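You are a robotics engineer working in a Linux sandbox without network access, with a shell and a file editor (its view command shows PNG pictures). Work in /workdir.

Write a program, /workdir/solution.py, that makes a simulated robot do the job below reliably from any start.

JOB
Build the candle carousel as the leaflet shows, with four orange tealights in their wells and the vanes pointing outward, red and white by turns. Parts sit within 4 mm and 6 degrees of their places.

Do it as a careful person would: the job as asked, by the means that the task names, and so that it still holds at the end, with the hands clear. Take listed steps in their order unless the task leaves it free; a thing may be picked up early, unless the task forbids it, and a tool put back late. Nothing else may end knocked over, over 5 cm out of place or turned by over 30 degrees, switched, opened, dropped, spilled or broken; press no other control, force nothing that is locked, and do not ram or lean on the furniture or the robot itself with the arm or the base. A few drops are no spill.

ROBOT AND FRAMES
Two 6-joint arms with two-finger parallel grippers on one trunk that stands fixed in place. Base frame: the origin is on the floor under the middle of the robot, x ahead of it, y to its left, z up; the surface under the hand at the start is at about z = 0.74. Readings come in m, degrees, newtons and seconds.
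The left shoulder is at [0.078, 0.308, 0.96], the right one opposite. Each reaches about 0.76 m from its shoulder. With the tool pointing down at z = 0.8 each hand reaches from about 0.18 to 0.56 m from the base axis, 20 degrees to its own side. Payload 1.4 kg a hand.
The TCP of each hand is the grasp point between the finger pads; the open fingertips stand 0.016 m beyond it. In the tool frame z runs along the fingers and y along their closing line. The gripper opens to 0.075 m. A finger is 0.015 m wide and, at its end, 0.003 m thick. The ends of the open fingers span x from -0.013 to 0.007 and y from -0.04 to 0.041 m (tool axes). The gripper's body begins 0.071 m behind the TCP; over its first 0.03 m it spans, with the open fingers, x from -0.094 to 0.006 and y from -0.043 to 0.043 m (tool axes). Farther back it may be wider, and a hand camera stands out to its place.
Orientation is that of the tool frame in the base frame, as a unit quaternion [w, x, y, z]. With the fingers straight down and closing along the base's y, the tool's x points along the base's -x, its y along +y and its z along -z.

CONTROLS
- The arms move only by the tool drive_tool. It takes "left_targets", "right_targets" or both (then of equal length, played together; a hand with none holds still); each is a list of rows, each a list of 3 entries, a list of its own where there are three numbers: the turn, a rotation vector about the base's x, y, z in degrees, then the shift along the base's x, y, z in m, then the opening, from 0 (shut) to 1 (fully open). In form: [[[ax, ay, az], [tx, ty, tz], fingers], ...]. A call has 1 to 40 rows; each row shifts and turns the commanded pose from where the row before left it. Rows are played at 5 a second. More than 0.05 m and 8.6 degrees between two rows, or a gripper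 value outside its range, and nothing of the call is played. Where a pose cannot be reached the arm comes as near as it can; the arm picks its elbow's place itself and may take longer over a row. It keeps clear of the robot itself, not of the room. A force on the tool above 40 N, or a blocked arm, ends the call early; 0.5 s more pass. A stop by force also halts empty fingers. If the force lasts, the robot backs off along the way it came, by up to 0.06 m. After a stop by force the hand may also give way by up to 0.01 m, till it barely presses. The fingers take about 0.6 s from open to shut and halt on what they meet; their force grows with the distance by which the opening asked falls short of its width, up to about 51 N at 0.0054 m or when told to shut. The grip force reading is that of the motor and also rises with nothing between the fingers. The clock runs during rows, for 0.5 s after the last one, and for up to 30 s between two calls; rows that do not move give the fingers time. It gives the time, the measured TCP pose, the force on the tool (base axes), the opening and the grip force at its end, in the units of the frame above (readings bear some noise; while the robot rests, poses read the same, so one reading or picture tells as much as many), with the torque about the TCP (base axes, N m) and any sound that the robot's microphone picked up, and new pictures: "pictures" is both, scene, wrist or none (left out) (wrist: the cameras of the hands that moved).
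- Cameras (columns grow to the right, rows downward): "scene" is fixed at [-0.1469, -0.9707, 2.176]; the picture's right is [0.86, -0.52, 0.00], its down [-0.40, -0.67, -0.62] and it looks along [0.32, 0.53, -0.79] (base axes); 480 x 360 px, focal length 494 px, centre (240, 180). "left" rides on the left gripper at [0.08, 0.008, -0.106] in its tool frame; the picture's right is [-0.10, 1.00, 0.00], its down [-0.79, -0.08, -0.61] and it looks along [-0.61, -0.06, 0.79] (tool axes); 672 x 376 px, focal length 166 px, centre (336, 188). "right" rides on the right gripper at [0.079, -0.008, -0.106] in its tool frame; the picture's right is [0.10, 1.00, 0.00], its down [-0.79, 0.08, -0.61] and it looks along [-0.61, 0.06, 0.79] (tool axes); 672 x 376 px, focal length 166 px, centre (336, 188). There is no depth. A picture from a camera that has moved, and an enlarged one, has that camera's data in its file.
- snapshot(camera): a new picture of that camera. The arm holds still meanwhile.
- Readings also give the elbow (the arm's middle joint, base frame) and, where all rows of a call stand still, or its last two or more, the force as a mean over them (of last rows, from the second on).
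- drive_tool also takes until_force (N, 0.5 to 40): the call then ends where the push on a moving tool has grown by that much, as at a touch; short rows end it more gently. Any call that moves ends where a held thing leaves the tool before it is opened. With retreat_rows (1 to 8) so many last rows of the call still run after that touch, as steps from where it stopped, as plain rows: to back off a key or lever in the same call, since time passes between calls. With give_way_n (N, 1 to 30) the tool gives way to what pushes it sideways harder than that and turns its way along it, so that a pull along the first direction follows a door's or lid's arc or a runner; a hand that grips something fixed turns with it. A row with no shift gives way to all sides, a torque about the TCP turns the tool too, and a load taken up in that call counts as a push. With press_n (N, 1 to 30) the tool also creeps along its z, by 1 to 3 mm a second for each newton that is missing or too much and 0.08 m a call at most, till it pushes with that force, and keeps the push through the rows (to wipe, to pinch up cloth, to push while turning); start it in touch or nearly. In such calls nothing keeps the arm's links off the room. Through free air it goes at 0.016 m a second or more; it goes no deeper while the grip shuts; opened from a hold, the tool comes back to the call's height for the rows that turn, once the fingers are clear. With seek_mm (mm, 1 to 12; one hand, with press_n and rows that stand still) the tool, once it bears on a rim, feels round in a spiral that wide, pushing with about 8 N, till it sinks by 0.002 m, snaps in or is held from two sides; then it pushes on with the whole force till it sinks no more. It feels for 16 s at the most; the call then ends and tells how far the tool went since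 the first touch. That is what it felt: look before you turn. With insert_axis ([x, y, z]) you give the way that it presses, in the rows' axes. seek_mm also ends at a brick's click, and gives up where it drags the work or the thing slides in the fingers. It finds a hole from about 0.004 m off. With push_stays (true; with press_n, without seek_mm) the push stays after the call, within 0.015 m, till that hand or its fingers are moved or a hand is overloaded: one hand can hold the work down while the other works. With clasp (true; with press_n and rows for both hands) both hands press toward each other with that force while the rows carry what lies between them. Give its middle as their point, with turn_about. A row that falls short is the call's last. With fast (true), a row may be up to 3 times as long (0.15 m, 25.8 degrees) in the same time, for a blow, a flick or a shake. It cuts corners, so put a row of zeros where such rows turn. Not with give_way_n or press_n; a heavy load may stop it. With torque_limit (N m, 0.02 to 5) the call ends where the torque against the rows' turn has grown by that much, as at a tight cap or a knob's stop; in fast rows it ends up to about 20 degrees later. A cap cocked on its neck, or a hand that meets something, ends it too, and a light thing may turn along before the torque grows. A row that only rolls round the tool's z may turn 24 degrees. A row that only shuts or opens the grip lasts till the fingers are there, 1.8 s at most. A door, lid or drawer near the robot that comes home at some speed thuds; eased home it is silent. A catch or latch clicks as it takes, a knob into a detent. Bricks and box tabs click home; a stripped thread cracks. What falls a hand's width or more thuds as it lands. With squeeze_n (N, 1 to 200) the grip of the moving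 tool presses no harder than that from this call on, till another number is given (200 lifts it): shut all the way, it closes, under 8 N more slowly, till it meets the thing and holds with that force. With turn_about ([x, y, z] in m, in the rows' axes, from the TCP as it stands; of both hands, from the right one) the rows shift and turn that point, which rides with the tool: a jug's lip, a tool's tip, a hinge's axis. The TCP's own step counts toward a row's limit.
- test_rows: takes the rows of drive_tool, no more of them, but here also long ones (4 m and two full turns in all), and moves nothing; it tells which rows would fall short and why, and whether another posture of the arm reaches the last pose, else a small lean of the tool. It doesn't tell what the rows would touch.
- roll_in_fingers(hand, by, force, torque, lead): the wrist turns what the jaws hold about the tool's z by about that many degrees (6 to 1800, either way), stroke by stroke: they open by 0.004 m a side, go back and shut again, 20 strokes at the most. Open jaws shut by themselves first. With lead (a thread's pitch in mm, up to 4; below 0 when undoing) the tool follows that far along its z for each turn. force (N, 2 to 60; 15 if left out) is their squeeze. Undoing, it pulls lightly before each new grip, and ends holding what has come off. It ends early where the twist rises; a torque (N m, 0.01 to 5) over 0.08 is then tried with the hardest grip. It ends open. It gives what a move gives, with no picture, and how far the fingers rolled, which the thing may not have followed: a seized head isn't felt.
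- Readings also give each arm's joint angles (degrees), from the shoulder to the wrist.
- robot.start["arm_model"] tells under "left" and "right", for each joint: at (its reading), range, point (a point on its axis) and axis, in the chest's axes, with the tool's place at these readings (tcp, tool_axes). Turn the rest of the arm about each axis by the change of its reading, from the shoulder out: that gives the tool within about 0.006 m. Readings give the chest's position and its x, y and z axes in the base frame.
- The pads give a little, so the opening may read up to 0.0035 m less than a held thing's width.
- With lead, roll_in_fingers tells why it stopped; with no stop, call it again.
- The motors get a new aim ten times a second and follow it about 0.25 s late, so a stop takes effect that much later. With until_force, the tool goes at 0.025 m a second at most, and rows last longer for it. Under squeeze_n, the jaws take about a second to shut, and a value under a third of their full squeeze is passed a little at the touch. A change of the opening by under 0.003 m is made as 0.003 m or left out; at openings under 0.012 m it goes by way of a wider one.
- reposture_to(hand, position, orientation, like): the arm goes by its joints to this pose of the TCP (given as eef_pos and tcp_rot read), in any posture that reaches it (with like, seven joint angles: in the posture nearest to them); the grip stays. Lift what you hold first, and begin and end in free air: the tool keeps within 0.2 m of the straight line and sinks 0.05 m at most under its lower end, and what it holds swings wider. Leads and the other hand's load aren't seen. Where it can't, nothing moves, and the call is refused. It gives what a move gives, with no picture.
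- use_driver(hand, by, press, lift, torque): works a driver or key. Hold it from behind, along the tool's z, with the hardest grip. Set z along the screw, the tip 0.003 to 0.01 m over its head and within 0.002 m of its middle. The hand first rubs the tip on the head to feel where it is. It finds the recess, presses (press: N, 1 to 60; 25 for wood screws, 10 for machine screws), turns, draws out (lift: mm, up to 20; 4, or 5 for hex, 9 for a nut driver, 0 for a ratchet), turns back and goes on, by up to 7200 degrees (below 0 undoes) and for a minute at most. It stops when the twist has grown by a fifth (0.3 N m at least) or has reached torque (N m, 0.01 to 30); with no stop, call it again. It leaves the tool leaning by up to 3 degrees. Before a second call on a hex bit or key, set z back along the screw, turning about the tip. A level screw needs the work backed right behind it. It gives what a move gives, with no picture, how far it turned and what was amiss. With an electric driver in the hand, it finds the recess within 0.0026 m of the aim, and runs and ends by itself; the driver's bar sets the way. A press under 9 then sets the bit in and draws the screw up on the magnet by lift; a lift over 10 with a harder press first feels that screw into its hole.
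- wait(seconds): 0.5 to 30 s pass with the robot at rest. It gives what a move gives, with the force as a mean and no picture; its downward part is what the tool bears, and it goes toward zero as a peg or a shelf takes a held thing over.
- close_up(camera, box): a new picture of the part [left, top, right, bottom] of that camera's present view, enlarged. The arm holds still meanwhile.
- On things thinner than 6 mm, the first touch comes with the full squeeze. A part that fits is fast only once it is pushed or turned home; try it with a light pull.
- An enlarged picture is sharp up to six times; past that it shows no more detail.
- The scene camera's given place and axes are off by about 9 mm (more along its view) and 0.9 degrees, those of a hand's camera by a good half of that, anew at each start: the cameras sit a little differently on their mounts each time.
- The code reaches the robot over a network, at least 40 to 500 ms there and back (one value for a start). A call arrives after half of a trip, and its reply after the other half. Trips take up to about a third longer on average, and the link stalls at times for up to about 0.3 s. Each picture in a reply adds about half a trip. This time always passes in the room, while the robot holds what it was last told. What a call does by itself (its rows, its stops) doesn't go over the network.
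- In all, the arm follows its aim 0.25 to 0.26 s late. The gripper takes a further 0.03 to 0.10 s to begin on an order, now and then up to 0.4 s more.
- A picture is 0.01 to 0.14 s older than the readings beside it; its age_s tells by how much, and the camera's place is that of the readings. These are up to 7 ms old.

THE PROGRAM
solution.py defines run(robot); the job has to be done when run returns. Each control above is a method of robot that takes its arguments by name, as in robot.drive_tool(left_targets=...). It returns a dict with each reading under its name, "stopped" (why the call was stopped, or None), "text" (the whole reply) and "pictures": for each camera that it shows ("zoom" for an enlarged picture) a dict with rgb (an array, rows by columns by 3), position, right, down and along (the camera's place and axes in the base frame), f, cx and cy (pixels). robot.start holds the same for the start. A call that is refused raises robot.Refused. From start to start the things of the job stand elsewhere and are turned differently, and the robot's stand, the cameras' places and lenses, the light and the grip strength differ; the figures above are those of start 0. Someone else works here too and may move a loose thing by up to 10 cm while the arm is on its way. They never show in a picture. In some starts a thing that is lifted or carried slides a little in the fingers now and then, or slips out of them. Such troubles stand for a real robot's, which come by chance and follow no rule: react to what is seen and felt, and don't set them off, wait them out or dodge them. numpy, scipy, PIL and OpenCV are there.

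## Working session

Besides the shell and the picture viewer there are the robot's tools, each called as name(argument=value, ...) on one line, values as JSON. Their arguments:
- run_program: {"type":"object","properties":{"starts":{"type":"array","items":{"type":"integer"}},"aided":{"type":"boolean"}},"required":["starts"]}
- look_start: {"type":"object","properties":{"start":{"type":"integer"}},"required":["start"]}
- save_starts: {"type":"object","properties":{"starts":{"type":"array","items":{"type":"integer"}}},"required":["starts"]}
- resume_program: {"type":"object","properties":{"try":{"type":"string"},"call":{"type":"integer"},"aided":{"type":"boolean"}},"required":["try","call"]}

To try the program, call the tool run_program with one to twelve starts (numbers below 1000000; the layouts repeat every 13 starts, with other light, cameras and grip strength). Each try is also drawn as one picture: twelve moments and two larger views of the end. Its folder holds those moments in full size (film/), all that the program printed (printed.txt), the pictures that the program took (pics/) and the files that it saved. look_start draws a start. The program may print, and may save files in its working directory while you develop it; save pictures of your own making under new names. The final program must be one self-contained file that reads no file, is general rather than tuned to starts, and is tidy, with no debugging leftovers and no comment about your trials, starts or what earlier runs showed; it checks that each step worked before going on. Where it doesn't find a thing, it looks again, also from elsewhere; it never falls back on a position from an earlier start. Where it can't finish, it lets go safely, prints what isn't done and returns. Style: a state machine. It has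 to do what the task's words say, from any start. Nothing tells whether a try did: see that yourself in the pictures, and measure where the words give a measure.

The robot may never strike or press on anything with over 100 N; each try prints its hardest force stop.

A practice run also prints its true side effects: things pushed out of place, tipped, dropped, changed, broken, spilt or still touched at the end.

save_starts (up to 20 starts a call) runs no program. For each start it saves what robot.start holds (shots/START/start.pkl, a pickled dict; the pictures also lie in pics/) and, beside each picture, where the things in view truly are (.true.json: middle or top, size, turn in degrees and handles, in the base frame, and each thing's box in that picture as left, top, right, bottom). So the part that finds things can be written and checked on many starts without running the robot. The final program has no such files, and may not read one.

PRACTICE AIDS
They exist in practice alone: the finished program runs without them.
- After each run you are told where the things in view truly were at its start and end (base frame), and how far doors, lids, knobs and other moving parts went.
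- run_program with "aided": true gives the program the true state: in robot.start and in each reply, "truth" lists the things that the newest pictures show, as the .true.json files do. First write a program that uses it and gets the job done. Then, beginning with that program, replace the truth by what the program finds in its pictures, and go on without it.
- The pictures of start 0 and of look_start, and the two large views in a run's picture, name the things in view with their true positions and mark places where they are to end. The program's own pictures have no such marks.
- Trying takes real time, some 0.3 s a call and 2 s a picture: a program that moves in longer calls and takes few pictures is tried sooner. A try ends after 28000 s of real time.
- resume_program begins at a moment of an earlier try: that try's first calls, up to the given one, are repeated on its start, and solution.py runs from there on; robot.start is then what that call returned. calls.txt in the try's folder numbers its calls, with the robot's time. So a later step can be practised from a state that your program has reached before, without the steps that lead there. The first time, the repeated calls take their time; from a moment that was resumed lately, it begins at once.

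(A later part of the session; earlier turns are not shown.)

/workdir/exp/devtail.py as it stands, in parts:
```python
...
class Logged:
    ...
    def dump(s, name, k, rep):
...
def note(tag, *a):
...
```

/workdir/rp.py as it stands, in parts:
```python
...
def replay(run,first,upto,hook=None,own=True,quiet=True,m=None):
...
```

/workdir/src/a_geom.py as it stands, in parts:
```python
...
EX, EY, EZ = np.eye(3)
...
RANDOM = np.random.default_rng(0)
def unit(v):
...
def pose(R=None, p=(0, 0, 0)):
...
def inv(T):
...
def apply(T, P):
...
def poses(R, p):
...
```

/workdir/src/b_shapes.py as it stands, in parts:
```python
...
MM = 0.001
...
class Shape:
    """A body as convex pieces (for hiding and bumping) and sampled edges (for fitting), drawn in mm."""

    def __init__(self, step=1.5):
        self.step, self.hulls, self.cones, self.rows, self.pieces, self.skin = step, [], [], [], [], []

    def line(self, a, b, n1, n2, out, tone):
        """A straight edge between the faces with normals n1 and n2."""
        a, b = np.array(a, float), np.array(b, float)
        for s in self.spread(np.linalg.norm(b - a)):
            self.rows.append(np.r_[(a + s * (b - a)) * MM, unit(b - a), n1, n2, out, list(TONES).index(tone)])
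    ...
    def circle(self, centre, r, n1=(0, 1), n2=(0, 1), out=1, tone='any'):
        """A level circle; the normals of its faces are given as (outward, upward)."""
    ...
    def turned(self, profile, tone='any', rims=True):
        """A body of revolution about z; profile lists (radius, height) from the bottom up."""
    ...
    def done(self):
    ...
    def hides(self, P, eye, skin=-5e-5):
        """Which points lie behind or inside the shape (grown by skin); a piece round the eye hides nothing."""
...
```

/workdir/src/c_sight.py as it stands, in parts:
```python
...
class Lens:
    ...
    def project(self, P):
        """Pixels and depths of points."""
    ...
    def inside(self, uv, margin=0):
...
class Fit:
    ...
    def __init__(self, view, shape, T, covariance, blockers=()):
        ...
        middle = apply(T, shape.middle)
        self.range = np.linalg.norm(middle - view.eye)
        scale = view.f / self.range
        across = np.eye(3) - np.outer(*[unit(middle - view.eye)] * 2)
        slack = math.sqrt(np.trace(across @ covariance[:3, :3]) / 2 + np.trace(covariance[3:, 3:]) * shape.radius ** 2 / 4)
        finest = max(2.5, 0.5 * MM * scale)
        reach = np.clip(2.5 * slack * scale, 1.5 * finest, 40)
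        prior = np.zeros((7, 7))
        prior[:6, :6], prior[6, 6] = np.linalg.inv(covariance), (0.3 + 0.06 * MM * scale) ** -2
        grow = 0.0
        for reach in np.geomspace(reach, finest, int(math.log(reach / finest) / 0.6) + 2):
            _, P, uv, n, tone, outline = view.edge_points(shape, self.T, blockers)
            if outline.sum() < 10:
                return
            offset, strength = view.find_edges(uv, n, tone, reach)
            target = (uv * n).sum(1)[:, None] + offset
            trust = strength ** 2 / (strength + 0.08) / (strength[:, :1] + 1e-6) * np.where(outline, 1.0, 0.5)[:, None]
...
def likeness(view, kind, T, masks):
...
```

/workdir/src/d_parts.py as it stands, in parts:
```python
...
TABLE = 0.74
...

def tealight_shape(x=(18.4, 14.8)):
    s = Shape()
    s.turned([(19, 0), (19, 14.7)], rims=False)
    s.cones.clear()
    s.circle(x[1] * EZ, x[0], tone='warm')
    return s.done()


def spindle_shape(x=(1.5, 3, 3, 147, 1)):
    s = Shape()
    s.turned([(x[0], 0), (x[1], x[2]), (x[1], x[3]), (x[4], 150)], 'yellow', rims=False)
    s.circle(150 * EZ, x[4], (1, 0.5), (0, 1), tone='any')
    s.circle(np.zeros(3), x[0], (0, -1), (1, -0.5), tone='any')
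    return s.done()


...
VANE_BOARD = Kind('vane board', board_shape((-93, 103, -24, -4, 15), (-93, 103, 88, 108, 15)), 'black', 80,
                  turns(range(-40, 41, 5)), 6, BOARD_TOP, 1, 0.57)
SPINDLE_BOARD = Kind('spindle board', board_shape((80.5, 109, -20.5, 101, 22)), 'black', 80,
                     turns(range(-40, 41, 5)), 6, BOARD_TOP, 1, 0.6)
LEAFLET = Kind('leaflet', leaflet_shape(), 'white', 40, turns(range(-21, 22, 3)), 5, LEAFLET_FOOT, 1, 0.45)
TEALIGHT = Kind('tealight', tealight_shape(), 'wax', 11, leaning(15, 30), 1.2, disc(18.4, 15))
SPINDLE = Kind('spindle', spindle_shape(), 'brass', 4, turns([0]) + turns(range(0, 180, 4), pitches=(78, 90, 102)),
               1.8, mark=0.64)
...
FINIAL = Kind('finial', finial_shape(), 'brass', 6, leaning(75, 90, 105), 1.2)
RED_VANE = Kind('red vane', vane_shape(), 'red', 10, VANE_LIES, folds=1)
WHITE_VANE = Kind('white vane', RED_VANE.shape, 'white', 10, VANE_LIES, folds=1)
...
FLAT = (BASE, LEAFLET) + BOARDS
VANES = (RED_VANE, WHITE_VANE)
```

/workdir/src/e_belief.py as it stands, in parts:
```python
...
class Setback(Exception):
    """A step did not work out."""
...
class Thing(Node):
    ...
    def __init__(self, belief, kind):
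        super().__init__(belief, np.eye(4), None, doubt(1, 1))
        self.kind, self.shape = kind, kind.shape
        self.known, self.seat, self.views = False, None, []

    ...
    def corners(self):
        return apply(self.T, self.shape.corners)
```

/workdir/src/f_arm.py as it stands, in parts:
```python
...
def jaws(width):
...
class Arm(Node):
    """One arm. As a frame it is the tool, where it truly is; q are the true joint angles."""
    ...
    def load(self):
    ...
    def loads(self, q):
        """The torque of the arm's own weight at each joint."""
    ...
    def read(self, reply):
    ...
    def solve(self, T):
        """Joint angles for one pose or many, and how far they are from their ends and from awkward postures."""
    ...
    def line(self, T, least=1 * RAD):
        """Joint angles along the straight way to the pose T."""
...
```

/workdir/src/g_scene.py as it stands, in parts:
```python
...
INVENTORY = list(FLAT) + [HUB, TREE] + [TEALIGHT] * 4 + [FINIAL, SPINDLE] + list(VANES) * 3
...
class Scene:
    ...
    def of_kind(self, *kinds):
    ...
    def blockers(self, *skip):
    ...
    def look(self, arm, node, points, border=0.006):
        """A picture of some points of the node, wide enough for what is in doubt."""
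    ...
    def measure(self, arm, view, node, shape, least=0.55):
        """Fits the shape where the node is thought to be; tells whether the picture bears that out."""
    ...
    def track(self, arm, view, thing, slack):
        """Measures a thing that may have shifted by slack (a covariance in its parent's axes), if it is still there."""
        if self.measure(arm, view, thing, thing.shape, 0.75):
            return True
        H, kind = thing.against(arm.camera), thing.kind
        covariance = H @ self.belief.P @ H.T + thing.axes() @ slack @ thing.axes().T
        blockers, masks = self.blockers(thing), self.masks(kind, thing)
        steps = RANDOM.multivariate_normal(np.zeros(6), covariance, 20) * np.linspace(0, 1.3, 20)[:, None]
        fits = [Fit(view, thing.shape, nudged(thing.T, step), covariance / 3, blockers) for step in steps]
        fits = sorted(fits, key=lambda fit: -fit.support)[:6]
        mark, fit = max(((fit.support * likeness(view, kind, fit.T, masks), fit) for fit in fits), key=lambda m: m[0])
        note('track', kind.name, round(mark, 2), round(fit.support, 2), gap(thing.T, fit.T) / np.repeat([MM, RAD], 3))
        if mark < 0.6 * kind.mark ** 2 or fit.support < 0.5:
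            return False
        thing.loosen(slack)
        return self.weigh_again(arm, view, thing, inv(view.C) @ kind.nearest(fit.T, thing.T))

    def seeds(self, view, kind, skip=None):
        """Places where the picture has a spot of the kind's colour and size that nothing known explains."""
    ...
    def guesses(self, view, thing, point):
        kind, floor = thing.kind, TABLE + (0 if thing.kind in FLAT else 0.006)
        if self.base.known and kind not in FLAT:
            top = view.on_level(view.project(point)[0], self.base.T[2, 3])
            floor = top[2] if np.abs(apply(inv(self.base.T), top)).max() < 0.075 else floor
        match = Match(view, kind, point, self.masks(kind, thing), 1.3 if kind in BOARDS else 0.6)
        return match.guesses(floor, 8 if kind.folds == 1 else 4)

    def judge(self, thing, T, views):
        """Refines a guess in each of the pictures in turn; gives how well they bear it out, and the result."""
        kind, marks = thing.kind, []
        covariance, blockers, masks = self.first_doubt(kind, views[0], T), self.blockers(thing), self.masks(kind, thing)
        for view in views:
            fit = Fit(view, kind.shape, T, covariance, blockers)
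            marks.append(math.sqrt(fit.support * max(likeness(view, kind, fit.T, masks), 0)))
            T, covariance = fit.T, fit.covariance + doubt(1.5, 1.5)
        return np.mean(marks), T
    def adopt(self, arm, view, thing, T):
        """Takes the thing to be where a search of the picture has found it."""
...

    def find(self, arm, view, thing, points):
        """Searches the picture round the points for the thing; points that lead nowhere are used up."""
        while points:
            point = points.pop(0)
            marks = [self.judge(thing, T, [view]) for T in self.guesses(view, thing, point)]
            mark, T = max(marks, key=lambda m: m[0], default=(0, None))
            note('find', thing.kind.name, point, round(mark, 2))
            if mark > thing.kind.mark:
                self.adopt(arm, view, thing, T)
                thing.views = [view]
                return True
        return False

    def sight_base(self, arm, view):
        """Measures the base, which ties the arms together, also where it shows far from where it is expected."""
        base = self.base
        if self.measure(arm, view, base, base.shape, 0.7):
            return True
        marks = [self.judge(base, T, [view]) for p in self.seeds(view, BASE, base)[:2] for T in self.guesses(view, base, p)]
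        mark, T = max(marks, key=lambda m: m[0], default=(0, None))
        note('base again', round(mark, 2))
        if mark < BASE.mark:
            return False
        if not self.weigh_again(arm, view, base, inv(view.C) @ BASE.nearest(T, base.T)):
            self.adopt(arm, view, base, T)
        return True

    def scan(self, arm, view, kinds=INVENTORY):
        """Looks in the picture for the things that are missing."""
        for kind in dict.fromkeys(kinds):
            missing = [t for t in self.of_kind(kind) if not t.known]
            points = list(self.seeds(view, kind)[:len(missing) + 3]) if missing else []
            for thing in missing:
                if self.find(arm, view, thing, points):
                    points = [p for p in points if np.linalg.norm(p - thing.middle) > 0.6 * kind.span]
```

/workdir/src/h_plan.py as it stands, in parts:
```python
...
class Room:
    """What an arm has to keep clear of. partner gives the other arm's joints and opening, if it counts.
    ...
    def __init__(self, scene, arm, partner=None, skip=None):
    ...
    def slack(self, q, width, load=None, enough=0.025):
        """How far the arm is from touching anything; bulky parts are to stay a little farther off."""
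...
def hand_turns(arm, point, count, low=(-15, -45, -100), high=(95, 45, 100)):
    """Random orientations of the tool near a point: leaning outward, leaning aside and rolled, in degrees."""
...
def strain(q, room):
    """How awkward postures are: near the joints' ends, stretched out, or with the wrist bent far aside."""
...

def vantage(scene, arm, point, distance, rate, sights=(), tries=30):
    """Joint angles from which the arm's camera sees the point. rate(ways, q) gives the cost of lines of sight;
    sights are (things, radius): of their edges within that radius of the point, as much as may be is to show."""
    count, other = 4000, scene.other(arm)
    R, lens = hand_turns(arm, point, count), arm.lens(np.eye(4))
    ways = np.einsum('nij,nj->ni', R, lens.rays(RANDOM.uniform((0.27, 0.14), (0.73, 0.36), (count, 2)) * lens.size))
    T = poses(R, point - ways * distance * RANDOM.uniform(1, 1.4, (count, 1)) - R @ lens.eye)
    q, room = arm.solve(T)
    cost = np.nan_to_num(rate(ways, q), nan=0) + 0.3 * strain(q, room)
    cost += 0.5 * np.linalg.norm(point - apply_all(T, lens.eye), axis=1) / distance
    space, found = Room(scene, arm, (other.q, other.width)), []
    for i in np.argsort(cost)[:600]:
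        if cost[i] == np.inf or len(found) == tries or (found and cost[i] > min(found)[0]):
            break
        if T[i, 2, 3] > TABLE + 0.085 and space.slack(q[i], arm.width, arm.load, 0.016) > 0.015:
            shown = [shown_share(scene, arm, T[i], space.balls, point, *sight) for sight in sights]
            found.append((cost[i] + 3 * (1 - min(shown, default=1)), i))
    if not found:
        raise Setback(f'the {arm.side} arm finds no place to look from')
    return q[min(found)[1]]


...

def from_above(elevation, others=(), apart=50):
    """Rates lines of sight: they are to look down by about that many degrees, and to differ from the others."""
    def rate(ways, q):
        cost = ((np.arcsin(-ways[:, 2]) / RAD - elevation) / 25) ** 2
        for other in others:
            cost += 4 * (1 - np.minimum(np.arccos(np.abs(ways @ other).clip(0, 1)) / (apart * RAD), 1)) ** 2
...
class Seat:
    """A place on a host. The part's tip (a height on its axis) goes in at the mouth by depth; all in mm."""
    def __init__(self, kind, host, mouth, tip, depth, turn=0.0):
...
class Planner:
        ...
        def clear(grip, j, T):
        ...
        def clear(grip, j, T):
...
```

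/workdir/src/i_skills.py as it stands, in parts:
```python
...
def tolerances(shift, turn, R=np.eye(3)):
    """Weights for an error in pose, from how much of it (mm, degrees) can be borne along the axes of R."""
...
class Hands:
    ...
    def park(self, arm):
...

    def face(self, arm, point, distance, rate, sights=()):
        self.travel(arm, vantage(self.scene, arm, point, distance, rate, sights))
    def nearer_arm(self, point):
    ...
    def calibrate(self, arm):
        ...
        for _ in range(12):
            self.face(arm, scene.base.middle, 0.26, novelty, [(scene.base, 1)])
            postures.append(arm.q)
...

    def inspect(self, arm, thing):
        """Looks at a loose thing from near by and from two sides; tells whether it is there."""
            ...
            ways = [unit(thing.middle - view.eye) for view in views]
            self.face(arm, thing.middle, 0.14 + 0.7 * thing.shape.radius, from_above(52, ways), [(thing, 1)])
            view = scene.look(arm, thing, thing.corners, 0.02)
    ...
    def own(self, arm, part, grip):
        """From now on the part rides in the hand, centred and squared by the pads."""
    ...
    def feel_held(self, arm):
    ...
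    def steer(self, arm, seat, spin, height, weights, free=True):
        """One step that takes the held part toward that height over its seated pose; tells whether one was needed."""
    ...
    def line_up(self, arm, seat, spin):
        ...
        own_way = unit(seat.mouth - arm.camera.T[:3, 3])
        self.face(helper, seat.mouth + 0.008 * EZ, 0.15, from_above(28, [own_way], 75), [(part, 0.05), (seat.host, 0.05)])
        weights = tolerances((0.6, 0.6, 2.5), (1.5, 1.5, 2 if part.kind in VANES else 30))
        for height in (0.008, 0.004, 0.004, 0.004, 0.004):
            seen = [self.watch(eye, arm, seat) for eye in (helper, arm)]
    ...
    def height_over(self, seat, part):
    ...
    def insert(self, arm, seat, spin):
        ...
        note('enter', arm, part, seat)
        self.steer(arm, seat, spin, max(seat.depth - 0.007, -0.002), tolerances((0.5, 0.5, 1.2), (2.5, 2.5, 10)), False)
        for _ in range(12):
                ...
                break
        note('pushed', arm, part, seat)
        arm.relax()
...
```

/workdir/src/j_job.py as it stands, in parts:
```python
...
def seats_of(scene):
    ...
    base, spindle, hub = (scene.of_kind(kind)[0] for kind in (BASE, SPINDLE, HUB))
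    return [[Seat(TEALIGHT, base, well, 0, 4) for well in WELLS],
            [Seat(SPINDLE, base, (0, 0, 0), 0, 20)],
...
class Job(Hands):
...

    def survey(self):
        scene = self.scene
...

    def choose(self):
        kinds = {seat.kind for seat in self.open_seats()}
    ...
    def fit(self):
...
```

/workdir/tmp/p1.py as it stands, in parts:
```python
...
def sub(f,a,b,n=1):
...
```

```bash
cd /workdir && cat > tmp/p2.py <<'E'
exec(open('tmp/p1.py').read())
def cut(f,a,b,new):
    s=open(f).read(); i=s.index(a); j=s.index(b,i) if b else len(s); open(f,'w').write(s[:i]+new+s[j:])
open('tmp/p1.py','a').write('''
def cut(f,a,b,new):
    s=open(f).read(); assert s.count(a)==1,(f,a,s.count(a)); i=s.index(a); j=s.index(b,i) if b else len(s); open(f,'w').write(s[:i]+new+s[j:])
''')
sub('src/b_shapes.py','''    def __init__(self, step=1.5):
''','''    def __init__(self, step=1.5, fray=0.06):
        self.fray = fray * MM
''')
sub('src/b_shapes.py','''and sampled edges (for fitting), drawn in mm."""''','''and sampled edges (for fitting), drawn in mm.
    step is the spacing of the samples, fray how far the outline may seem to lie inside or outside the true one."""''')
sub('src/c_sight.py','(0.3 + 0.06 * MM * scale)','(0.3 + shape.fray * scale)')
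cut('src/d_parts.py','def tealight_shape','def spindle_shape','''def tealight_shape():
    s = Shape(fray=0.3)
    s.turned([(19, 0), (19, 14.7)], rims=False)
    s.cones.clear()
    s.circle(14.8 * EZ, 18.6, tone='warm')
    return s.done()


''')
sub('src/d_parts.py','VANES = (RED_VANE, WHITE_VANE)\n','''VANES = (RED_VANE, WHITE_VANE)
RACKED = {SPINDLE: pose(None, (0.0947, 0.076, 0.002)), FINIAL: pose(None, (0.0947, 0.006, 0.022))}
''')
f='src/g_scene.py'
sub(f,'''        mark, fit = max(((fit.support * likeness(view, kind, fit.T, masks), fit) for fit in fits), key=lambda m: m[0])
''','''        mark, fit = max(((fit.support + 0.2 * likeness(view, kind, fit.T, masks), fit) for fit in fits), key=lambda m: m[0])
''')
sub(f,"if mark < 0.6 * kind.mark ** 2 or fit.support < 0.5:","if mark < 0.72 or fit.shown < 0.12:")
sub(f,'''        return match.guesses(floor, 8 if kind.folds == 1 else 4)
''','''        return match.guesses(floor, 8 if kind.folds == 1 else 4)

    def board_of(self, kind):
        return self.of_kind(VANE_BOARD if kind in VANES else SPINDLE_BOARD)[0]

    def likely(self, kind, point):
        """Whether the point is on or near the board on which the kind comes."""
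        board = self.board_of(kind)
        return kind in FLAT or (board.known and (np.abs(apply(inv(board.T), point))[:2] < (0.23, 0.19)).all())
''')
cut(f,'    def find(self','    def sight_base','''    def find(self, arm, view, thing, points):
        """Searches the picture round the points for the thing; points that lead nowhere are used up.
        One picture can't tell a standing rod from a lying one, so its hole in the rack is tried first."""
        kind, board = thing.kind, self.board_of(thing.kind)
        trials = ([self.judge(thing, T, [view]) for T in self.guesses(view, thing, points.pop(0))] for _ in points[:])
        if kind in RACKED and board.known:
            trials = itertools.chain([[self.judge(thing, board.T @ RACKED[kind], [view])]], trials)
        for marks in trials:
            mark, T = max(marks, key=lambda m: m[0], default=(0, None))
            note('find', kind.name, round(mark, 2), T if T is None else apply(T, kind.heart))
            if mark > kind.mark:
                self.adopt(arm, view, thing, T)
                return True
        return False

''')
cut(f,'    def scan(self',None,'''    def scan(self, arm, view, kinds=INVENTORY, anywhere=False):
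        """Looks in the picture for the things that are missing."""
        for kind in dict.fromkeys(kinds):
            missing = [t for t in self.of_kind(kind) if not t.known]
            points = self.seeds(view, kind) if missing else []
            points = [p for p in points if anywhere or self.likely(kind, p)][:len(missing) + 3]
            for thing in missing:
                if self.find(arm, view, thing, points):
                    points = [p for p in points if np.linalg.norm(p - thing.middle) > 0.6 * kind.span]
''')
sub('src/e_belief.py',"self.known, self.seat, self.views = False, None, []","self.known, self.seat = False, None")
sub('src/e_belief.py','''        return apply(self.T, self.shape.corners)
''','''        return apply(self.T, self.shape.corners)

    def sight(self, point=None, radius=0.05):
        """Points that stand for the thing (near a point) when a view of it is planned, and the thing."""
        P = apply(self.T, np.vstack([self.shape.skin, self.shape.rows[::3, :3]]))
        P = P if point is None else P[np.linalg.norm(P - point, axis=1) < radius]
        return P[RANDOM.permutation(len(P))[:60]], self
''')
f='src/h_plan.py'
cut(f,'def vantage(','def from_above','''def vantage(scene, arm, point, distance, rate, sights, tries=30):
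    """Joint angles from which the arm's camera sees the point. rate(ways, q) gives the cost of lines of sight;
    each sight is some points that are to show, and the thing to which they belong."""
    count, other = 4000, scene.other(arm)
    R, lens = hand_turns(arm, point, count), arm.lens(np.eye(4))
    ways = np.einsum('nij,nj->ni', R, lens.rays(RANDOM.uniform((0.27, 0.14), (0.73, 0.4), (count, 2)) * lens.size))
    farther = RANDOM.uniform(1, 1.4, count)
    T = poses(R, point - ways * distance * farther[:, None] - R @ lens.eye)
    q, room = arm.solve(T)
    uv = lens.project((np.vstack([points[:12] for points, _ in sights]) - T[:, None, :3, 3]) @ R)[0]
    cost = np.nan_to_num(rate(ways, q) + 0.2 * np.linalg.norm(q - arm.q, axis=1)) + 0.3 * strain(q, room) + 0.6 * farther
    cost += 3 * (1 - lens.inside(uv, 5).mean(1)) + np.where(T[:, 2, 3] > TABLE + 0.1, 0, np.inf)
    space, found = Room(scene, arm, (other.q, other.width)), []
    for i in np.argsort(cost)[:600]:
        if cost[i] == np.inf or len(found) == tries or (found and cost[i] > min(found)[0]):
            break
        if space.slack(q[i], arm.width, arm.load, 0.016) > 0.015:
            found.append((cost[i] + 3 * max(hidden_share(scene, arm, T[i], space.balls, *sight) for sight in sights), i))
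    if not found:
        raise Setback(f'the {arm.side} arm finds no place to look from')
    return q[min(found)[1]]


def hidden_share(scene, arm, T, balls, X, thing):
    """How many of the points X of a thing would be hidden by others with the tool at T."""
    eye = arm.lens(T).eye
    rays = unit(X - eye)
    along = np.clip(rays @ (balls - eye).T, 0, np.linalg.norm(X - eye, axis=1)[:, None])
    hidden = (np.linalg.norm(eye + along[..., None] * rays[:, None] - balls, axis=2) < Arm.RADII).any(1)
    for shape, B in scene.blockers(thing, arm) + [(jaws(arm.width), T)]:
        hidden |= shape.hides(apply(inv(B), X), apply(inv(B), eye))
    return hidden.sum() / max(len(X), 1)


''')
f='src/i_skills.py'
sub(f,'rate, sights=()):','rate, sights):')
sub(f,'[(scene.base, 1)]','[scene.base.sight()]')
sub(f,'[(thing, 1)]','[thing.sight()]')
sub(f,'[(part, 0.05), (seat.host, 0.05)])','[thing.sight(seat.mouth) for thing in (part, seat.host)])')
sub(f,'''    def inspect(self''','''    def search_spot(self, point, half, ways=(), anywhere=False):
        """Searches a square of the table for all that is missing, from another side than the ways; gives its own."""
        scene, arm = self.scene, self.nearer_arm(point)
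        zone = np.array([(point[0] + x, point[1] + y, TABLE + 0.03) for x in (-half, 0, half) for y in (-half, 0, half)])
        self.park(scene.other(arm))
        self.face(arm, zone[4], 0.08 + 1.6 * half, from_above(62, ways, 35), [(zone, None)])
        view = arm.look(zone, 0.01)
        for thing in scene.of_kind(*FLAT):
            if thing.known:
                scene.measure(arm, view, thing, thing.shape, 0.65)
        scene.scan(arm, view, anywhere=anywhere)
        return unit(zone[4] - view.eye)

    def inspect(self''')
sub(f,'(0.008, 0.004, 0.004, 0.004, 0.004)','(0.008, 0.003, 0.003, 0.003, 0.003)')
cut(f,"        self.steer(arm, seat, spin, max(seat.depth - 0.007","        note('pushed'",'''        stalls = 0
        for _ in range(30):
            height = self.height_over(seat, part)
            stride = min(0.0035 + 0.8 * max(seat.depth - height, 0) + 0.004 * stalls, 0.025)
            self.steer(arm, seat, spin, max(height - stride, -0.003 - 0.004 * stalls), tolerances((0.5, 0.5, 0.6), (2, 2, 10)), False)
            self.feel_held(arm)
            stalls = stalls + 1 if self.height_over(seat, part) > height - 0.0007 else 0
            if stalls == 2 or self.height_over(seat, part) < -0.002:
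                break
''')
f='src/j_job.py'
sub(f,'Seat(TEALIGHT, base, well, 0, 4)','Seat(TEALIGHT, base, well, 0, 6.2)')
cut(f,'    def survey(self','    def choose','''    def spots(self, thing):
        """Squares of the table in which to look for a thing, the likeliest first."""
        board, base = self.scene.board_of(thing.kind), self.scene.base.middle
        if thing.kind is LEAFLET:
            yield from [(base + (0.2, 0, 0), 0.18, False)] * 2
            return
        side = -1 if thing.kind in VANES + (VANE_BOARD,) else 1
        for x, y, half in [(0, 0, 0.17)] + [(x, y, 0.11) for x in (-0.11, 0.11) for y in (-0.08, 0.08)] + [(0, 0, 0.17)]:
            yield (board.middle if board.known else base + (0.02, 0.27 * side, 0)) + (x, y, 0), half, False

    def search(self, thing):
        ways = {}
        for point, half, anywhere in self.spots(thing):
            if not thing.known:
                ways.setdefault(half, []).append(self.search_spot(point, half, ways.get(half, [])[-1:], anywhere))

    def survey(self):
        scene = self.scene
        for thing in sorted(scene.things, key=lambda t: t.kind is LEAFLET):
            self.search(thing)
        note('missing', [t.kind.name for t in scene.things if not t.known])
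        note('things', scene)
        scene.surveyed = True
        return self.choose

''')
E
./py tmp/p2.py; ./py build.py
```

```text
dev 2133 lines
```

run_program(starts=[0,2], aided=true)

```text
start 0: the program ran to its end; ended at 222 s after 99 calls; force stops 0; side effects: none; picture: runs/015_start0/film.png
truly, at the start (base frame, m): carousel base middle [0.471, -0.081, 0.753], turned -163.0 degrees; spindle middle [0.581, 0.295, 0.826], turned -88.0 degrees; wooden tree middle [0.393, 0.147, 0.787], turned 177.0 degrees; vane hub middle [0.504, 0.146, 0.764], turned 6.0 degrees; finial middle [0.583, 0.225, 0.786], turned -88.0 degrees; orange tealight middle [0.347, 0.252, 0.753], turned 85.0 degrees; orange tealight middle [0.413, 0.207, 0.756], turned 8.0 degrees; orange tealight middle [0.472, 0.322, 0.756], turned -46.0 degrees; orange tealight middle [0.535, 0.232, 0.756], turned -134.0 degrees; red vane middle [0.364, -0.262, 0.756], turned 18.0 degrees; white vane middle [0.467, -0.268, 0.765], turned -92.0 degrees; red vane middle [0.464, -0.38, 0.765], turned -92.0 degrees; white vane middle [0.309, -0.376, 0.751], turned 139.0 degrees; red vane middle [0.556, -0.3, 0.752], turned 175.0 degrees; white vane middle [0.544, -0.383, 0.765], turned -92.0 degrees; vane board middle [0.461, -0.326, 0.752], turned -92.0 degrees
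truly, at the end (base frame, m): carousel base middle [0.471, -0.081, 0.753], turned -163.0 degrees; spindle middle [0.581, 0.295, 0.826], turned -88.0 degrees; wooden tree middle [0.393, 0.147, 0.787], turned 177.0 degrees; vane hub middle [0.504, 0.146, 0.764], turned 6.0 degrees; finial middle [0.583, 0.225, 0.786], turned -88.0 degrees; orange tealight middle [0.409, -0.049, 0.771], turned 61.0 degrees; orange tealight middle [0.413, 0.207, 0.756], turned 8.0 degrees; orange tealight middle [0.472, 0.322, 0.756], turned -46.0 degrees; orange tealight middle [0.535, 0.232, 0.756], turned -134.0 degrees; red vane middle [0.364, -0.262, 0.756], turned 18.0 degrees; white vane middle [0.467, -0.268, 0.765], turned -92.0 degrees; red vane middle [0.464, -0.38, 0.765], turned -92.0 degrees; white vane middle [0.309, -0.376, 0.751], turned 139.0 degrees; red vane middle [0.556, -0.3, 0.752], turned 175.0 degrees; white vane middle [0.544, -0.383, 0.765], turned -92.0 degrees; spindle board middle [0.489, 0.214, 0.755], turned -88.0 degrees
SETBACK 99 no free way for the right arm

start 2: the program ran to its end; ended at 286 s after 131 calls; force stops 0; side effects: none; picture: runs/015_start2/film.png
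truly, at the start (base frame, m): carousel base middle [0.464, 0.003, 0.753], turned 104.0 degrees; spindle middle [0.554, 0.387, 0.826], turned -89.0 degrees; wooden tree middle [0.38, 0.208, 0.787], turned -10.0 degrees; vane hub middle [0.606, 0.223, 0.761], turned -103.0 degrees; finial middle [0.554, 0.317, 0.786], turned -89.0 degrees; orange tealight middle [0.341, 0.359, 0.756], turned 18.0 degrees; orange tealight middle [0.335, 0.285, 0.756], turned -49.0 degrees; orange tealight middle [0.478, 0.383, 0.756], turned 145.0 degrees; orange tealight middle [0.426, 0.322, 0.756], turned -86.0 degrees; red vane middle [0.34, -0.179, 0.755], turned 135.0 degrees; white vane middle [0.446, -0.18, 0.765], turned -89.0 degrees; red vane middle [0.454, -0.328, 0.753], turned -114.0 degrees; white vane middle [0.356, -0.27, 0.76], turned -14.0 degrees; red vane middle [0.602, -0.169, 0.747], turned -98.0 degrees; white vane middle [0.528, -0.291, 0.765], turned -89.0 degrees; vane board middle [0.443, -0.238, 0.752], turned -89.0 degrees
truly, at the end (base frame, m): carousel base middle [0.463, 0.003, 0.753], turned 104.0 degrees; spindle middle [0.554, 0.387, 0.826], turned -89.0 degrees; wooden tree middle [0.38, 0.208, 0.787], turned -10.0 degrees; vane hub middle [0.606, 0.223, 0.761], turned -103.0 degrees; finial middle [0.554, 0.317, 0.786], turned -89.0 degrees; orange tealight middle [0.341, 0.359, 0.756], turned 18.0 degrees; orange tealight middle [0.404, 0.04, 0.767], turned -90.0 degrees; orange tealight middle [0.478, 0.383, 0.756], turned 145.0 degrees; orange tealight middle [0.426, 0.322, 0.756], turned -86.0 degrees; red vane middle [0.34, -0.179, 0.755], turned 135.0 degrees; white vane middle [0.446, -0.18, 0.765], turned -89.0 degrees; red vane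 middle [0.454, -0.328, 0.753], turned -114.0 degrees; white vane middle [0.356, -0.27, 0.76], turned -14.0 degrees; red vane middle [0.602, -0.169, 0.747], turned -98.0 degrees; white vane middle [0.528, -0.291, 0.765], turned -89.0 degrees; spindle board middle [0.46, 0.308, 0.755], turned -89.0 degrees
SETBACK 131 the tealight is not where it was
```

```bash
cd /workdir; grep -v ' move ' runs/015_start0/notes.txt | sed -n '/SURVEY/,$p' | cut -c1-230 | tail -95
```

```text
48 find white vane 0.91 [ 0.55 -0.39  0.77]
51 measure left base ok sup 0.95 shown 2.81 sur 0.7 r 0.53 [ 0.3   0.66 -1.18  0.07  0.11  0.11]
51 measure left leaflet ok sup 0.82 shown 0.25 sur 0.9 r 0.58 [-1.46 -0.77  0.22 -0.06  0.03  0.1 ]
51 measure left vane board ok sup 1.00 shown 0.33 sur 2.9 r 0.72 [ 0.35  0.06  0.37 -0.02 -0.05 -0.01]
51 find spindle board 0.77 [0.5  0.21 0.75]
51 find hub 0.92 [0.52 0.14 0.76]
51 find tree 0.9 [0.4  0.15 0.79]
51 find tealight 0.95 [0.48 0.32 0.77]
51 find tealight 0.95 [0.42 0.21 0.77]
51 find tealight 0.92 [0.55 0.23 0.76]
51 find tealight 0.93 [0.36 0.25 0.76]
51 find finial 0.74 [0.6  0.22 0.79]
51 find finial 0.82 [0.62 0.22 0.76]
51 find spindle 0.49 [0.6  0.29 0.82]
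51 find spindle 0.68 [0.65 0.29 0.76]
51 missing []
51 things 
   base [480.79 -84.98 752.99] z[0. 0. 1.] yaw 17 true[471. -81. 753.] d[ 9.79 -3.98 -0.01] yaw -163.0 tilt 0 
   leaflet [801.25 102.47 869.05] z[-0.  0.  1.] yaw 0 
   vane board [ 468.79 -331.24  752.65] z[-0. -0.  1.] yaw -2 
   spindle board [500.89 210.8  755.48] z[-0. -0.  1.] yaw 2 true[489. 213. 755.] d[11.89 -2.2   0.48] yaw -88.0 tilt 0 
   hub [518.26 141.43 760.54] z[-0.01 -0.    1.  ] yaw 6 true[504. 146. 764.] d[14.26 -4.57 -3.46] yaw 6.0 tilt 0 
   tree [403.21 146.34 789.77] z[-0.    0.01  1.  ] yaw -0 true[393. 147. 787.] d[10.21 -0.66  2.77] yaw 177.0 tilt 0 
   tealight [482.53 318.42 758.26] z[0.04 0.05 1.  ] yaw -0 true[472. 322. 756.] d[10.53 -3.58  2.26] yaw -46.0 tilt 0 
   tealight [421.05 206.75 764.  ] z[0.13 0.05 0.99] yaw -0 true[413. 207. 756.] d[ 8.05 -0.25  8.  ] yaw 8.0 tilt 0 
   tealight [546.01 228.49 755.54] z[0.   0.05 1.  ] yaw -0 true[535. 232. 756.] d[11.01 -3.51 -0.46] yaw -134.0 tilt 0 
   tealight [360.42 248.94 749.67] z[-0.36  0.1   0.93] yaw 2 true[347. 252. 753.] d[13.42 -3.06 -3.33] yaw 85.0 tilt 20 
   finial [618.11 217.5  758.91] z[-0.97  0.21  0.16] yaw 42 true[583. 225. 786.] d[ 35.11  -7.5  -27.09] yaw -88.0 tilt 0 
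   spindle [659.34 293.98 758.08] z[ 0.97  0.05 -0.23] yaw -165 true[581. 295. 826.] d[ 78.34  -1.02 -67.92] yaw -88.0 tilt 1 
   red vane [ 367.23 -268.14  765.19] z[-0.09 -0.03  1.  ] yaw 17 true[ 364. -262.  756.] d[ 3.23 -6.14  9.19] yaw 18.0 tilt 6 
   white vane [ 316.04 -380.02  754.39] z[-0.62 -0.42  0.67] yaw 138 true[ 309. -376.  751.] d[ 7.04 -4.02  3.39] yaw 139.0 tilt 46 
   red vane [ 559.3  -306.    758.78] z[-0.11 -0.49  0.87] yaw 175 true[ 556. -300.  752.] d[ 3.3  -6.    6.78] yaw 175.0 tilt 31 
   white vane [ 473.43 -274.4   769.49] z[-0.01  0.03  1.  ] yaw -95 true[ 467. -268.  765.] d[ 6.43 -6.4   4.49] yaw -92.0 tilt 2 
   red vane [ 472.4  -385.73  763.88] z[0.02 0.15 0.99] yaw -100 true[ 464. -380.  765.] d[ 8.4  -5.73 -1.12] yaw -92.0 tilt 2 
   white vane [ 549.28 -388.9   768.65] z[-0.06 -0.04  1.  ] yaw -93 true[ 544. -383.  765.] d[ 5.28 -5.9   3.65] yaw -92.0 tilt 2
51 state CHOOSE None clock None real 72 cpu 8
51 state LOCATE tealight clock None real 72 cpu 8
53 inspect tealight 0.77
53 measure left tealight ok sup 1.00 shown 0.90 sur 0.0 r 0.17 [-0.02  0.03  0.07  0.07 -0.09  0.02]
55 inspect tealight 0.88
55 measure left tealight ok sup 1.00 shown 0.90 sur 0.6 r 0.17 [-0.12 -1.   -1.25  0.25 -0.28  0.09]
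55 things 
   tealight [359.05 246.57 751.63] z[-0.34 -0.01  0.94] yaw 2 true[347. 252. 753.] d[12.05 -5.43 -1.37] yaw 85.0 tilt 20
55 state PICK tealight clock None real 79 cpu 9
55 plan 0 0.57 1
58 measure left tealight ok sup 1.00 shown 0.90 sur 6.0 r 0.18 [1.21 2.87 1.24 0.02 0.29 0.05]
60 measure left tealight ok sup 1.00 shown 0.90 sur 1.0 r 0.16 [ 0.55 -0.13 -0.2   0.16 -0.11  0.08]
65 grasp left tealight err(tool) [-0.   -0.04  0.05  0.   -0.24  0.55] q [ 12.79  16.04 147.56 -11.87  93.59  -6.2 ] G [-2.58  0.94 24.22] [ 0.16 -0.06 -0.98]
68 measure left tealight ok sup 0.87 shown 0.70 sur 1.4 r 0.15 [ 0.71 -0.36 -0.07  0.22 -0.94  0.07]
68 state CARRY tealight clock None real 97 cpu 9
68 state FIT tealight clock None real 97 cpu 9
70 measure left tealight ok sup 1.00 shown 0.70 sur 1.4 r 0.15 [ 0.2  -0.32 -0.66 -0.02  0.15 -0.  ]
71 measure left tealight ok sup 1.00 shown 0.69 sur 0.8 r 0.15 [ 0.19 -0.27 -0.38  0.09  0.1  -0.  ]
71 measure left base ok sup 0.99 shown 0.76 sur 0.4 r 0.23 [-0.2   0.32 -0.09 -0.04  0.13 -0.02]
74 measure right tealight ok sup 0.94 shown 0.36 sur 4.0 r 0.18 [ 0.39  1.95  4.15  0.47 -0.    0.05]
74 measure right base ok sup 0.97 shown 1.37 sur 5.7 r 0.22 [ 0.07 -0.98 -1.35 -0.34  0.18 -0.14]
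75 measure left tealight ok sup 0.93 shown 0.70 sur 2.4 r 0.14 [ 0.09 -0.16 -0.15 -0.15 -0.02  0.  ]
75 measure left base ok sup 0.99 shown 0.64 sur 0.9 r 0.23 [-0.17  0.21  0.31 -0.04  0.07 -0.02]
75 steer 14 [ -0.76  -1.06 -20.67   0.56   0.1   -0.29]
76 steer 14 [ 0.51 -0.3  -2.37  0.14 -0.76 -1.99]
77 steer 14 [-0.51  0.77 -2.35  0.36 -0.54 -2.02]
78 steer 14 [-1.95  1.79 -1.41  0.41 -0.38 -1.64]
79 steer 14 [ 0.25  0.06 -1.49  0.   -0.78 -1.62]
81 measure right tealight ok sup 0.75 shown 0.47 sur 0.8 r 0.18 [ 0.18 -0.05  0.31 -0.1   0.06 -0.  ]
81 measure right base ok sup 0.91 shown 0.92 sur 3.5 r 0.22 [-0.26 -0.41 -0.27 -0.07 -0.02 -0.03]
82 measure left tealight ok sup 0.88 shown 0.70 sur 2.5 r 0.14 [ 0.03 -0.13 -0.08 -0.09  0.02  0.  ]
82 measure left base ok sup 1.00 shown 0.48 sur 7.8 r 0.22 [-0.46 -0.54  0.54  0.05  0.09 -0.13]
82 steer 9 [ 0.07 -0.42 -6.96  0.02 -0.77 -1.38]
83 steer 9 [ 0.65 -0.91 -0.56 -0.25 -1.09 -1.79]
84 steer 9 [ 0.52 -0.56 -0.73 -0.19 -1.08 -1.78]
85 steer 9 [ 0.04 -0.19 -0.69 -0.13 -1.   -1.78]
86 measure right tealight ok sup 0.78 shown 0.43 sur 0.7 r 0.18 [ 0.23 -0.2   0.19 -0.1   0.02 -0.  ]
86 measure right base ok sup 0.87 shown 0.83 sur 0.6 r 0.22 [-0.12 -0.11  0.06 -0.02 -0.09 -0.01]
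87 measure left tealight ok sup 0.90 shown 0.70 sur 2.5 r 0.14 [ 0.06 -0.09 -0.05 -0.02 -0.08  0.01]
87 measure left base ok sup 1.00 shown 0.49 sur 2.7 r 0.21 [-0.11 -0.04  0.39  0.06  0.09  0.03]
87 steer 9 [ 0.28 -0.1  -0.96 -0.11 -1.   -1.74]
87 enter left tip [-0.28  0.1   3.96] tilt [ 0.09  1.   -0.  ] sd [0.15 0.14 0.14 0.2  0.2  1.28] q [43.98 65.18 47.15 59.86 89.16  2.76] F None  true[408. -48. 777.] d[ 9.76 -3.32  0.3 ] yaw 61.0 tilt 2
87 steer 7 [ 0.28 -0.1  -3.5  -0.11 -1.   -1.74]
88 steer 2 [-0.44  0.23 -7.5  -0.   -0.86 -1.75]
89 steer 2 [-1.91  2.15 -3.61  0.57 -0.42 -2.27]
90 steer -1 [-1.44  1.54 -4.95  0.52 -0.55 -2.17]
91 steer -5 [-1.71  1.23 -9.08  0.46 -0.6  -2.21]
92 steer -3 [-0.73  0.48 -5.17  0.6  -0.56 -2.43]
93 steer -7 [-0.89  0.54 -9.32  0.61 -0.57 -2.54]
94 pushed left tip [ 0.87 -0.36 -4.11] tilt [-0.67  0.49  0.  ] sd [0.67 0.66 0.78 0.24 0.24 1.28] q [43.84 64.52 50.28 56.49 89.09  3.53] F [8.3, -7.3, 5.9]  true[409. -49. 771.] d[ 9.84 -2.68 -1.77] yaw 61.0 tilt 12
97 state CHECK tealight clock 220.6 real 151 cpu 11
98 measure left base ok sup 0.99 shown 0.66 sur 0.6 r 0.23 [-0.27  0.09  0.01 -0.    0.11  0.09]
98 measure left tealight ok sup 1.00 shown 0.90 sur 13.9 r 0.17 [ 0.93 -2.38  0.26 -8.85 -7.02  0.13]
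99 measure right base ok sup 0.98 shown 1.18 sur 2.3 r 0.22 [-0.01  0.08  0.02 -0.18 -0.15 -0.02]
99 measure right tealight ok sup 1.00 shown 0.90 sur 5.0 r 0.18 [ 2.15  0.76  0.5  -0.43 -1.12  0.07]
99 seated tealight [ 3.84 11.41] [ 3.41 -0.64  3.13 -9.05 -6.95  0.  ]  true[409. -49. 771.] d[11.37 -1.86 -0.87] yaw 61.0 tilt 12
99 state CHOOSE tealight clock None real 152 cpu 11
99 state LOCATE tealight clock None real 152 cpu 11
99 setback no free way for the right arm
99 state RECOVER tealight clock None real 153 cpu 11
```

```bash
cd /workdir && grep -E 'missing|true|setback|inspect|track' runs/015_start2/notes.txt | cut -c1-230
```

```text
65 missing []
   base [470.22  -5.45 752.99] z[ 0. -0.  1.] yaw 13 true[464.   3. 753.] d[ 6.22 -8.45 -0.01] yaw 104.0 tilt 0 
   spindle board [472.07 300.39 754.61] z[-0. -0.  1.] yaw 0 true[460. 308. 755.] d[12.07 -7.61 -0.39] yaw -89.0 tilt 0 
   hub [626.68 210.4  752.18] z[ 0.21 -0.01  0.98] yaw 16 true[606. 223. 761.] d[ 20.68 -12.6   -8.82] yaw -103.0 tilt 13 
   tree [389.87 202.25 786.47] z[-0.   -0.01  1.  ] yaw 0 true[380. 208. 787.] d[ 9.87 -5.75 -0.53] yaw -10.0 tilt 0 
   tealight [343.88 279.87 758.49] z[0.14 0.09 0.99] yaw -0 true[335. 285. 756.] d[ 8.88 -5.13  2.49] yaw -49.0 tilt 0 
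   tealight [432.79 315.14 764.67] z[0.05 0.06 1.  ] yaw -0 true[426. 322. 756.] d[ 6.79 -6.86  8.67] yaw -86.0 tilt 0 
   tealight [485.61 373.5  763.32] z[0.01 0.08 1.  ] yaw -0 true[478. 383. 756.] d[ 7.61 -9.5   7.32] yaw 145.0 tilt 0 
   tealight [350.49 353.63 763.17] z[0.18 0.01 0.98] yaw 0 true[341. 359. 756.] d[ 9.49 -5.37  7.17] yaw 18.0 tilt 0 
   finial [582.34 314.37 772.78] z[-0.    0.01  1.  ] yaw -0 true[554. 317. 786.] d[ 28.34  -2.63 -13.22] yaw -89.0 tilt 0 
   spindle [585.42 388.97 800.43] z[-0.01  0.01  1.  ] yaw 0 true[554. 387. 826.] d[ 31.42   1.97 -25.57] yaw -89.0 tilt 1 
   red vane [ 342.59 -186.99  756.44] z[-0.6  -0.36  0.72] yaw 133 true[ 340. -179.  755.] d[ 2.59 -7.99  1.44] yaw 135.0 tilt 43 
   white vane [ 357.09 -278.28  761.76] z[0.16 0.07 0.98] yaw -15 true[ 356. -270.  760.] d[ 1.09 -8.28  1.76] yaw -14.0 tilt 10 
   red vane [ 605.89 -181.37  747.35] z[ 0.55 -0.24  0.8 ] yaw -97 true[ 602. -169.  747.] d[  3.89 -12.37   0.35] yaw -98.0 tilt 36 
   white vane [ 446.77 -190.94  769.88] z[-0.02 -0.    1.  ] yaw -91 true[ 446. -180.  765.] d[  0.77 -10.94   4.88] yaw -89.0 tilt 2 
   red vane [ 454.59 -338.02  754.14] z[ 0.49 -0.46  0.74] yaw -115 true[ 454. -328.  753.] d[  0.59 -10.02   1.14] yaw -114.0 tilt 40 
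   white vane [ 525.88 -301.47  770.36] z[-0.03 -0.06  1.  ] yaw -89 true[ 528. -291.  765.] d[ -2.12 -10.47   5.36] yaw -89.0 tilt 2
67 inspect tealight 0.96
69 inspect tealight 0.87
   tealight [347.84 280.9  755.63] z[-0.    0.01  1.  ] yaw -0 true[335. 285. 756.] d[12.84 -4.1  -0.37] yaw -49.0 tilt 0
88 track tealight 1.0 1.0 [ 0.88 -0.71 -1.29  0.42  0.08  0.38]
95 track tealight 1.0 1.0 [ 0.93 -0.94 -1.34 -0.23 -0.35  0.54]
101 track tealight 1.0 1.0 [-0.79 -0.03  3.97 -0.53  0.49  1.72]
102 track tealight 1.0 1.0 [ 0.45 -0.49 -2.02 -0.12 -0.78 -1.85]
108 track tealight 0.99 1.0 [-2.13  1.58  3.47  0.11  0.7  -0.47]
109 track tealight 1.0 1.0 [ 1.84 -1.58 -2.15 -0.42 -1.02 -1.46]
118 enter left tip [ 0.35 -0.61  2.31] tilt [ 0.82  0.2  -0.  ] sd [0.64 0.62 0.92 0.31 0.29 4.43] q [37.59 48.9  79.5  44.28 89.19 -3.51] F [0.1, 0.4, -1.8]  true[403.  42. 777.] d[  7.16 -10.    -1.33] yaw -90.0 tilt 2
123 pushed left tip [ 1.86 -1.95 -7.55] tilt [ 0.8   0.17 -0.  ] sd [0.75 0.71 0.97 0.32 0.31 4.43] q [37.63 50.26 79.42 42.97 89.17 -3.63] F [-3.8, 2.3, 4.9]  true[404.  40. 768.] d[ 7.66 -9.34 -2.19] yaw -90.0 tilt 2
128 seated tealight [0.88 0.56] [ 0.81 -0.45  0.12 -0.54 -0.12  0.  ]  true[404.  40. 767.] d[ 6.49 -7.63  0.29] yaw -90.0 tilt 0
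131 inspect tealight 0.48
131 setback the tealight is not where it was
```

```bash
cd /workdir && cat > tmp/fr1.py <<'E'
import rp,sys,pickle,numpy as np
data=[]
for run in sys.argv[1:]:
    def hook(m,n,tag,*a):
        if tag=='move':
            L=sys._getframe(3).f_locals; arm=L['self']
            data.append(dict(run=run,n=n,side=arm.side,way=L['ways'][-1].copy(),step=L['goals'][-1]-L['goals'][-2],edge=L['aims'][-1]-arm.motors,load=arm.loads(arm.q),q=arm.q.copy(),held=bool(arm.held),miss=arm.motors-L['goals'][-1],pace=L['pace']))
    rp.replay(run,0,9999,hook)
pickle.dump(data,open('tmp/fr.pkl','wb')); print(len(data))
E
PYTHONPATH=. ./py tmp/fr1.py 014_start0 015_start0 015_start2 | tail -3
cat > tmp/fr2.py <<'E'
import pickle,numpy as np,cv2
D=pickle.load(open('/workdir/tmp/fr.pkl','rb')); R=np.pi/180
im=np.full((900,1380,3),255,np.uint8)
cols={('014_start0','left'):(255,0,0),('015_start0','left'):(255,0,0),('014_start0','right'):(0,160,0),('015_start0','right'):(0,160,0),('015_start2','left'):(0,0,255),('015_start2','right'):(0,160,255)}
for j in range(6):
    ox,oy=(j%3)*460,(j//3)*450
    x=np.array([d['load'][j] if j in(1,2,3,4) else d['q'][j] for d in D]); lo,hi=x.min(),x.max()
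    for v in (-2,-1,0,1,2): cv2.line(im,(ox+10,oy+225-v*85),(ox+450,oy+225-v*85),(200,200,200),1)
    cv2.putText(im,f'j{j} {lo:.2f}..{hi:.2f}',(ox+20,oy+20),0,0.5,(0,0,0),1)
    for d,xx in zip(D,x):
        if d['way'][j]: 
            big=abs(d['step'][j])>8*R; 
            cv2.circle(im,(int(ox+15+430*(xx-lo)/(hi-lo)),int(oy+225-d['edge'][j]/R*85)),4 if big else 2,cols[d['run'],d['side']],1 if big else -1)
cv2.imwrite('/workdir/tmp/m.png',im)
E
./py tmp/fr2.py
```

```text
Traceback (most recent call last):
  File "/workdir/tmp/fr1.py", line 1, in <module>
    import rp,sys,pickle,numpy as np
  File "/workdir/rp.py", line 2, in <module>
    from dev import *
  File "/workdir/dev.py", line 1, in <module>
    import pickle,glob,sys,cv2,numpy as np
ModuleNotFoundError: No module named 'cv2'
Traceback (most recent call last):
  File "/workdir/tmp/fr2.py", line 2, in <module>
    D=pickle.load(open('/workdir/tmp/fr.pkl','rb')); R=np.pi/180
                  ~~~~^^^^^^^^^^^^^^^^^^^^^^^^^^^^
FileNotFoundError: [Errno 2] No such file or directory: '/workdir/tmp/fr.pkl'
```

```bash
cd /workdir && cat py; ./py tmp/fr1.py 014_start0 015_start0 015_start2 | tail -3 && ./py tmp/fr2.py
```

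```text
#!/bin/bash
cd /workdir; PYTHONPATH=/workdir:$PYTHONPATH OMP_NUM_THREADS=1 OPENBLAS_NUM_THREADS=1 python3 "$@"
SETBACK 99 no free way for the right arm
SETBACK 131 the tealight is not where it was
200
```

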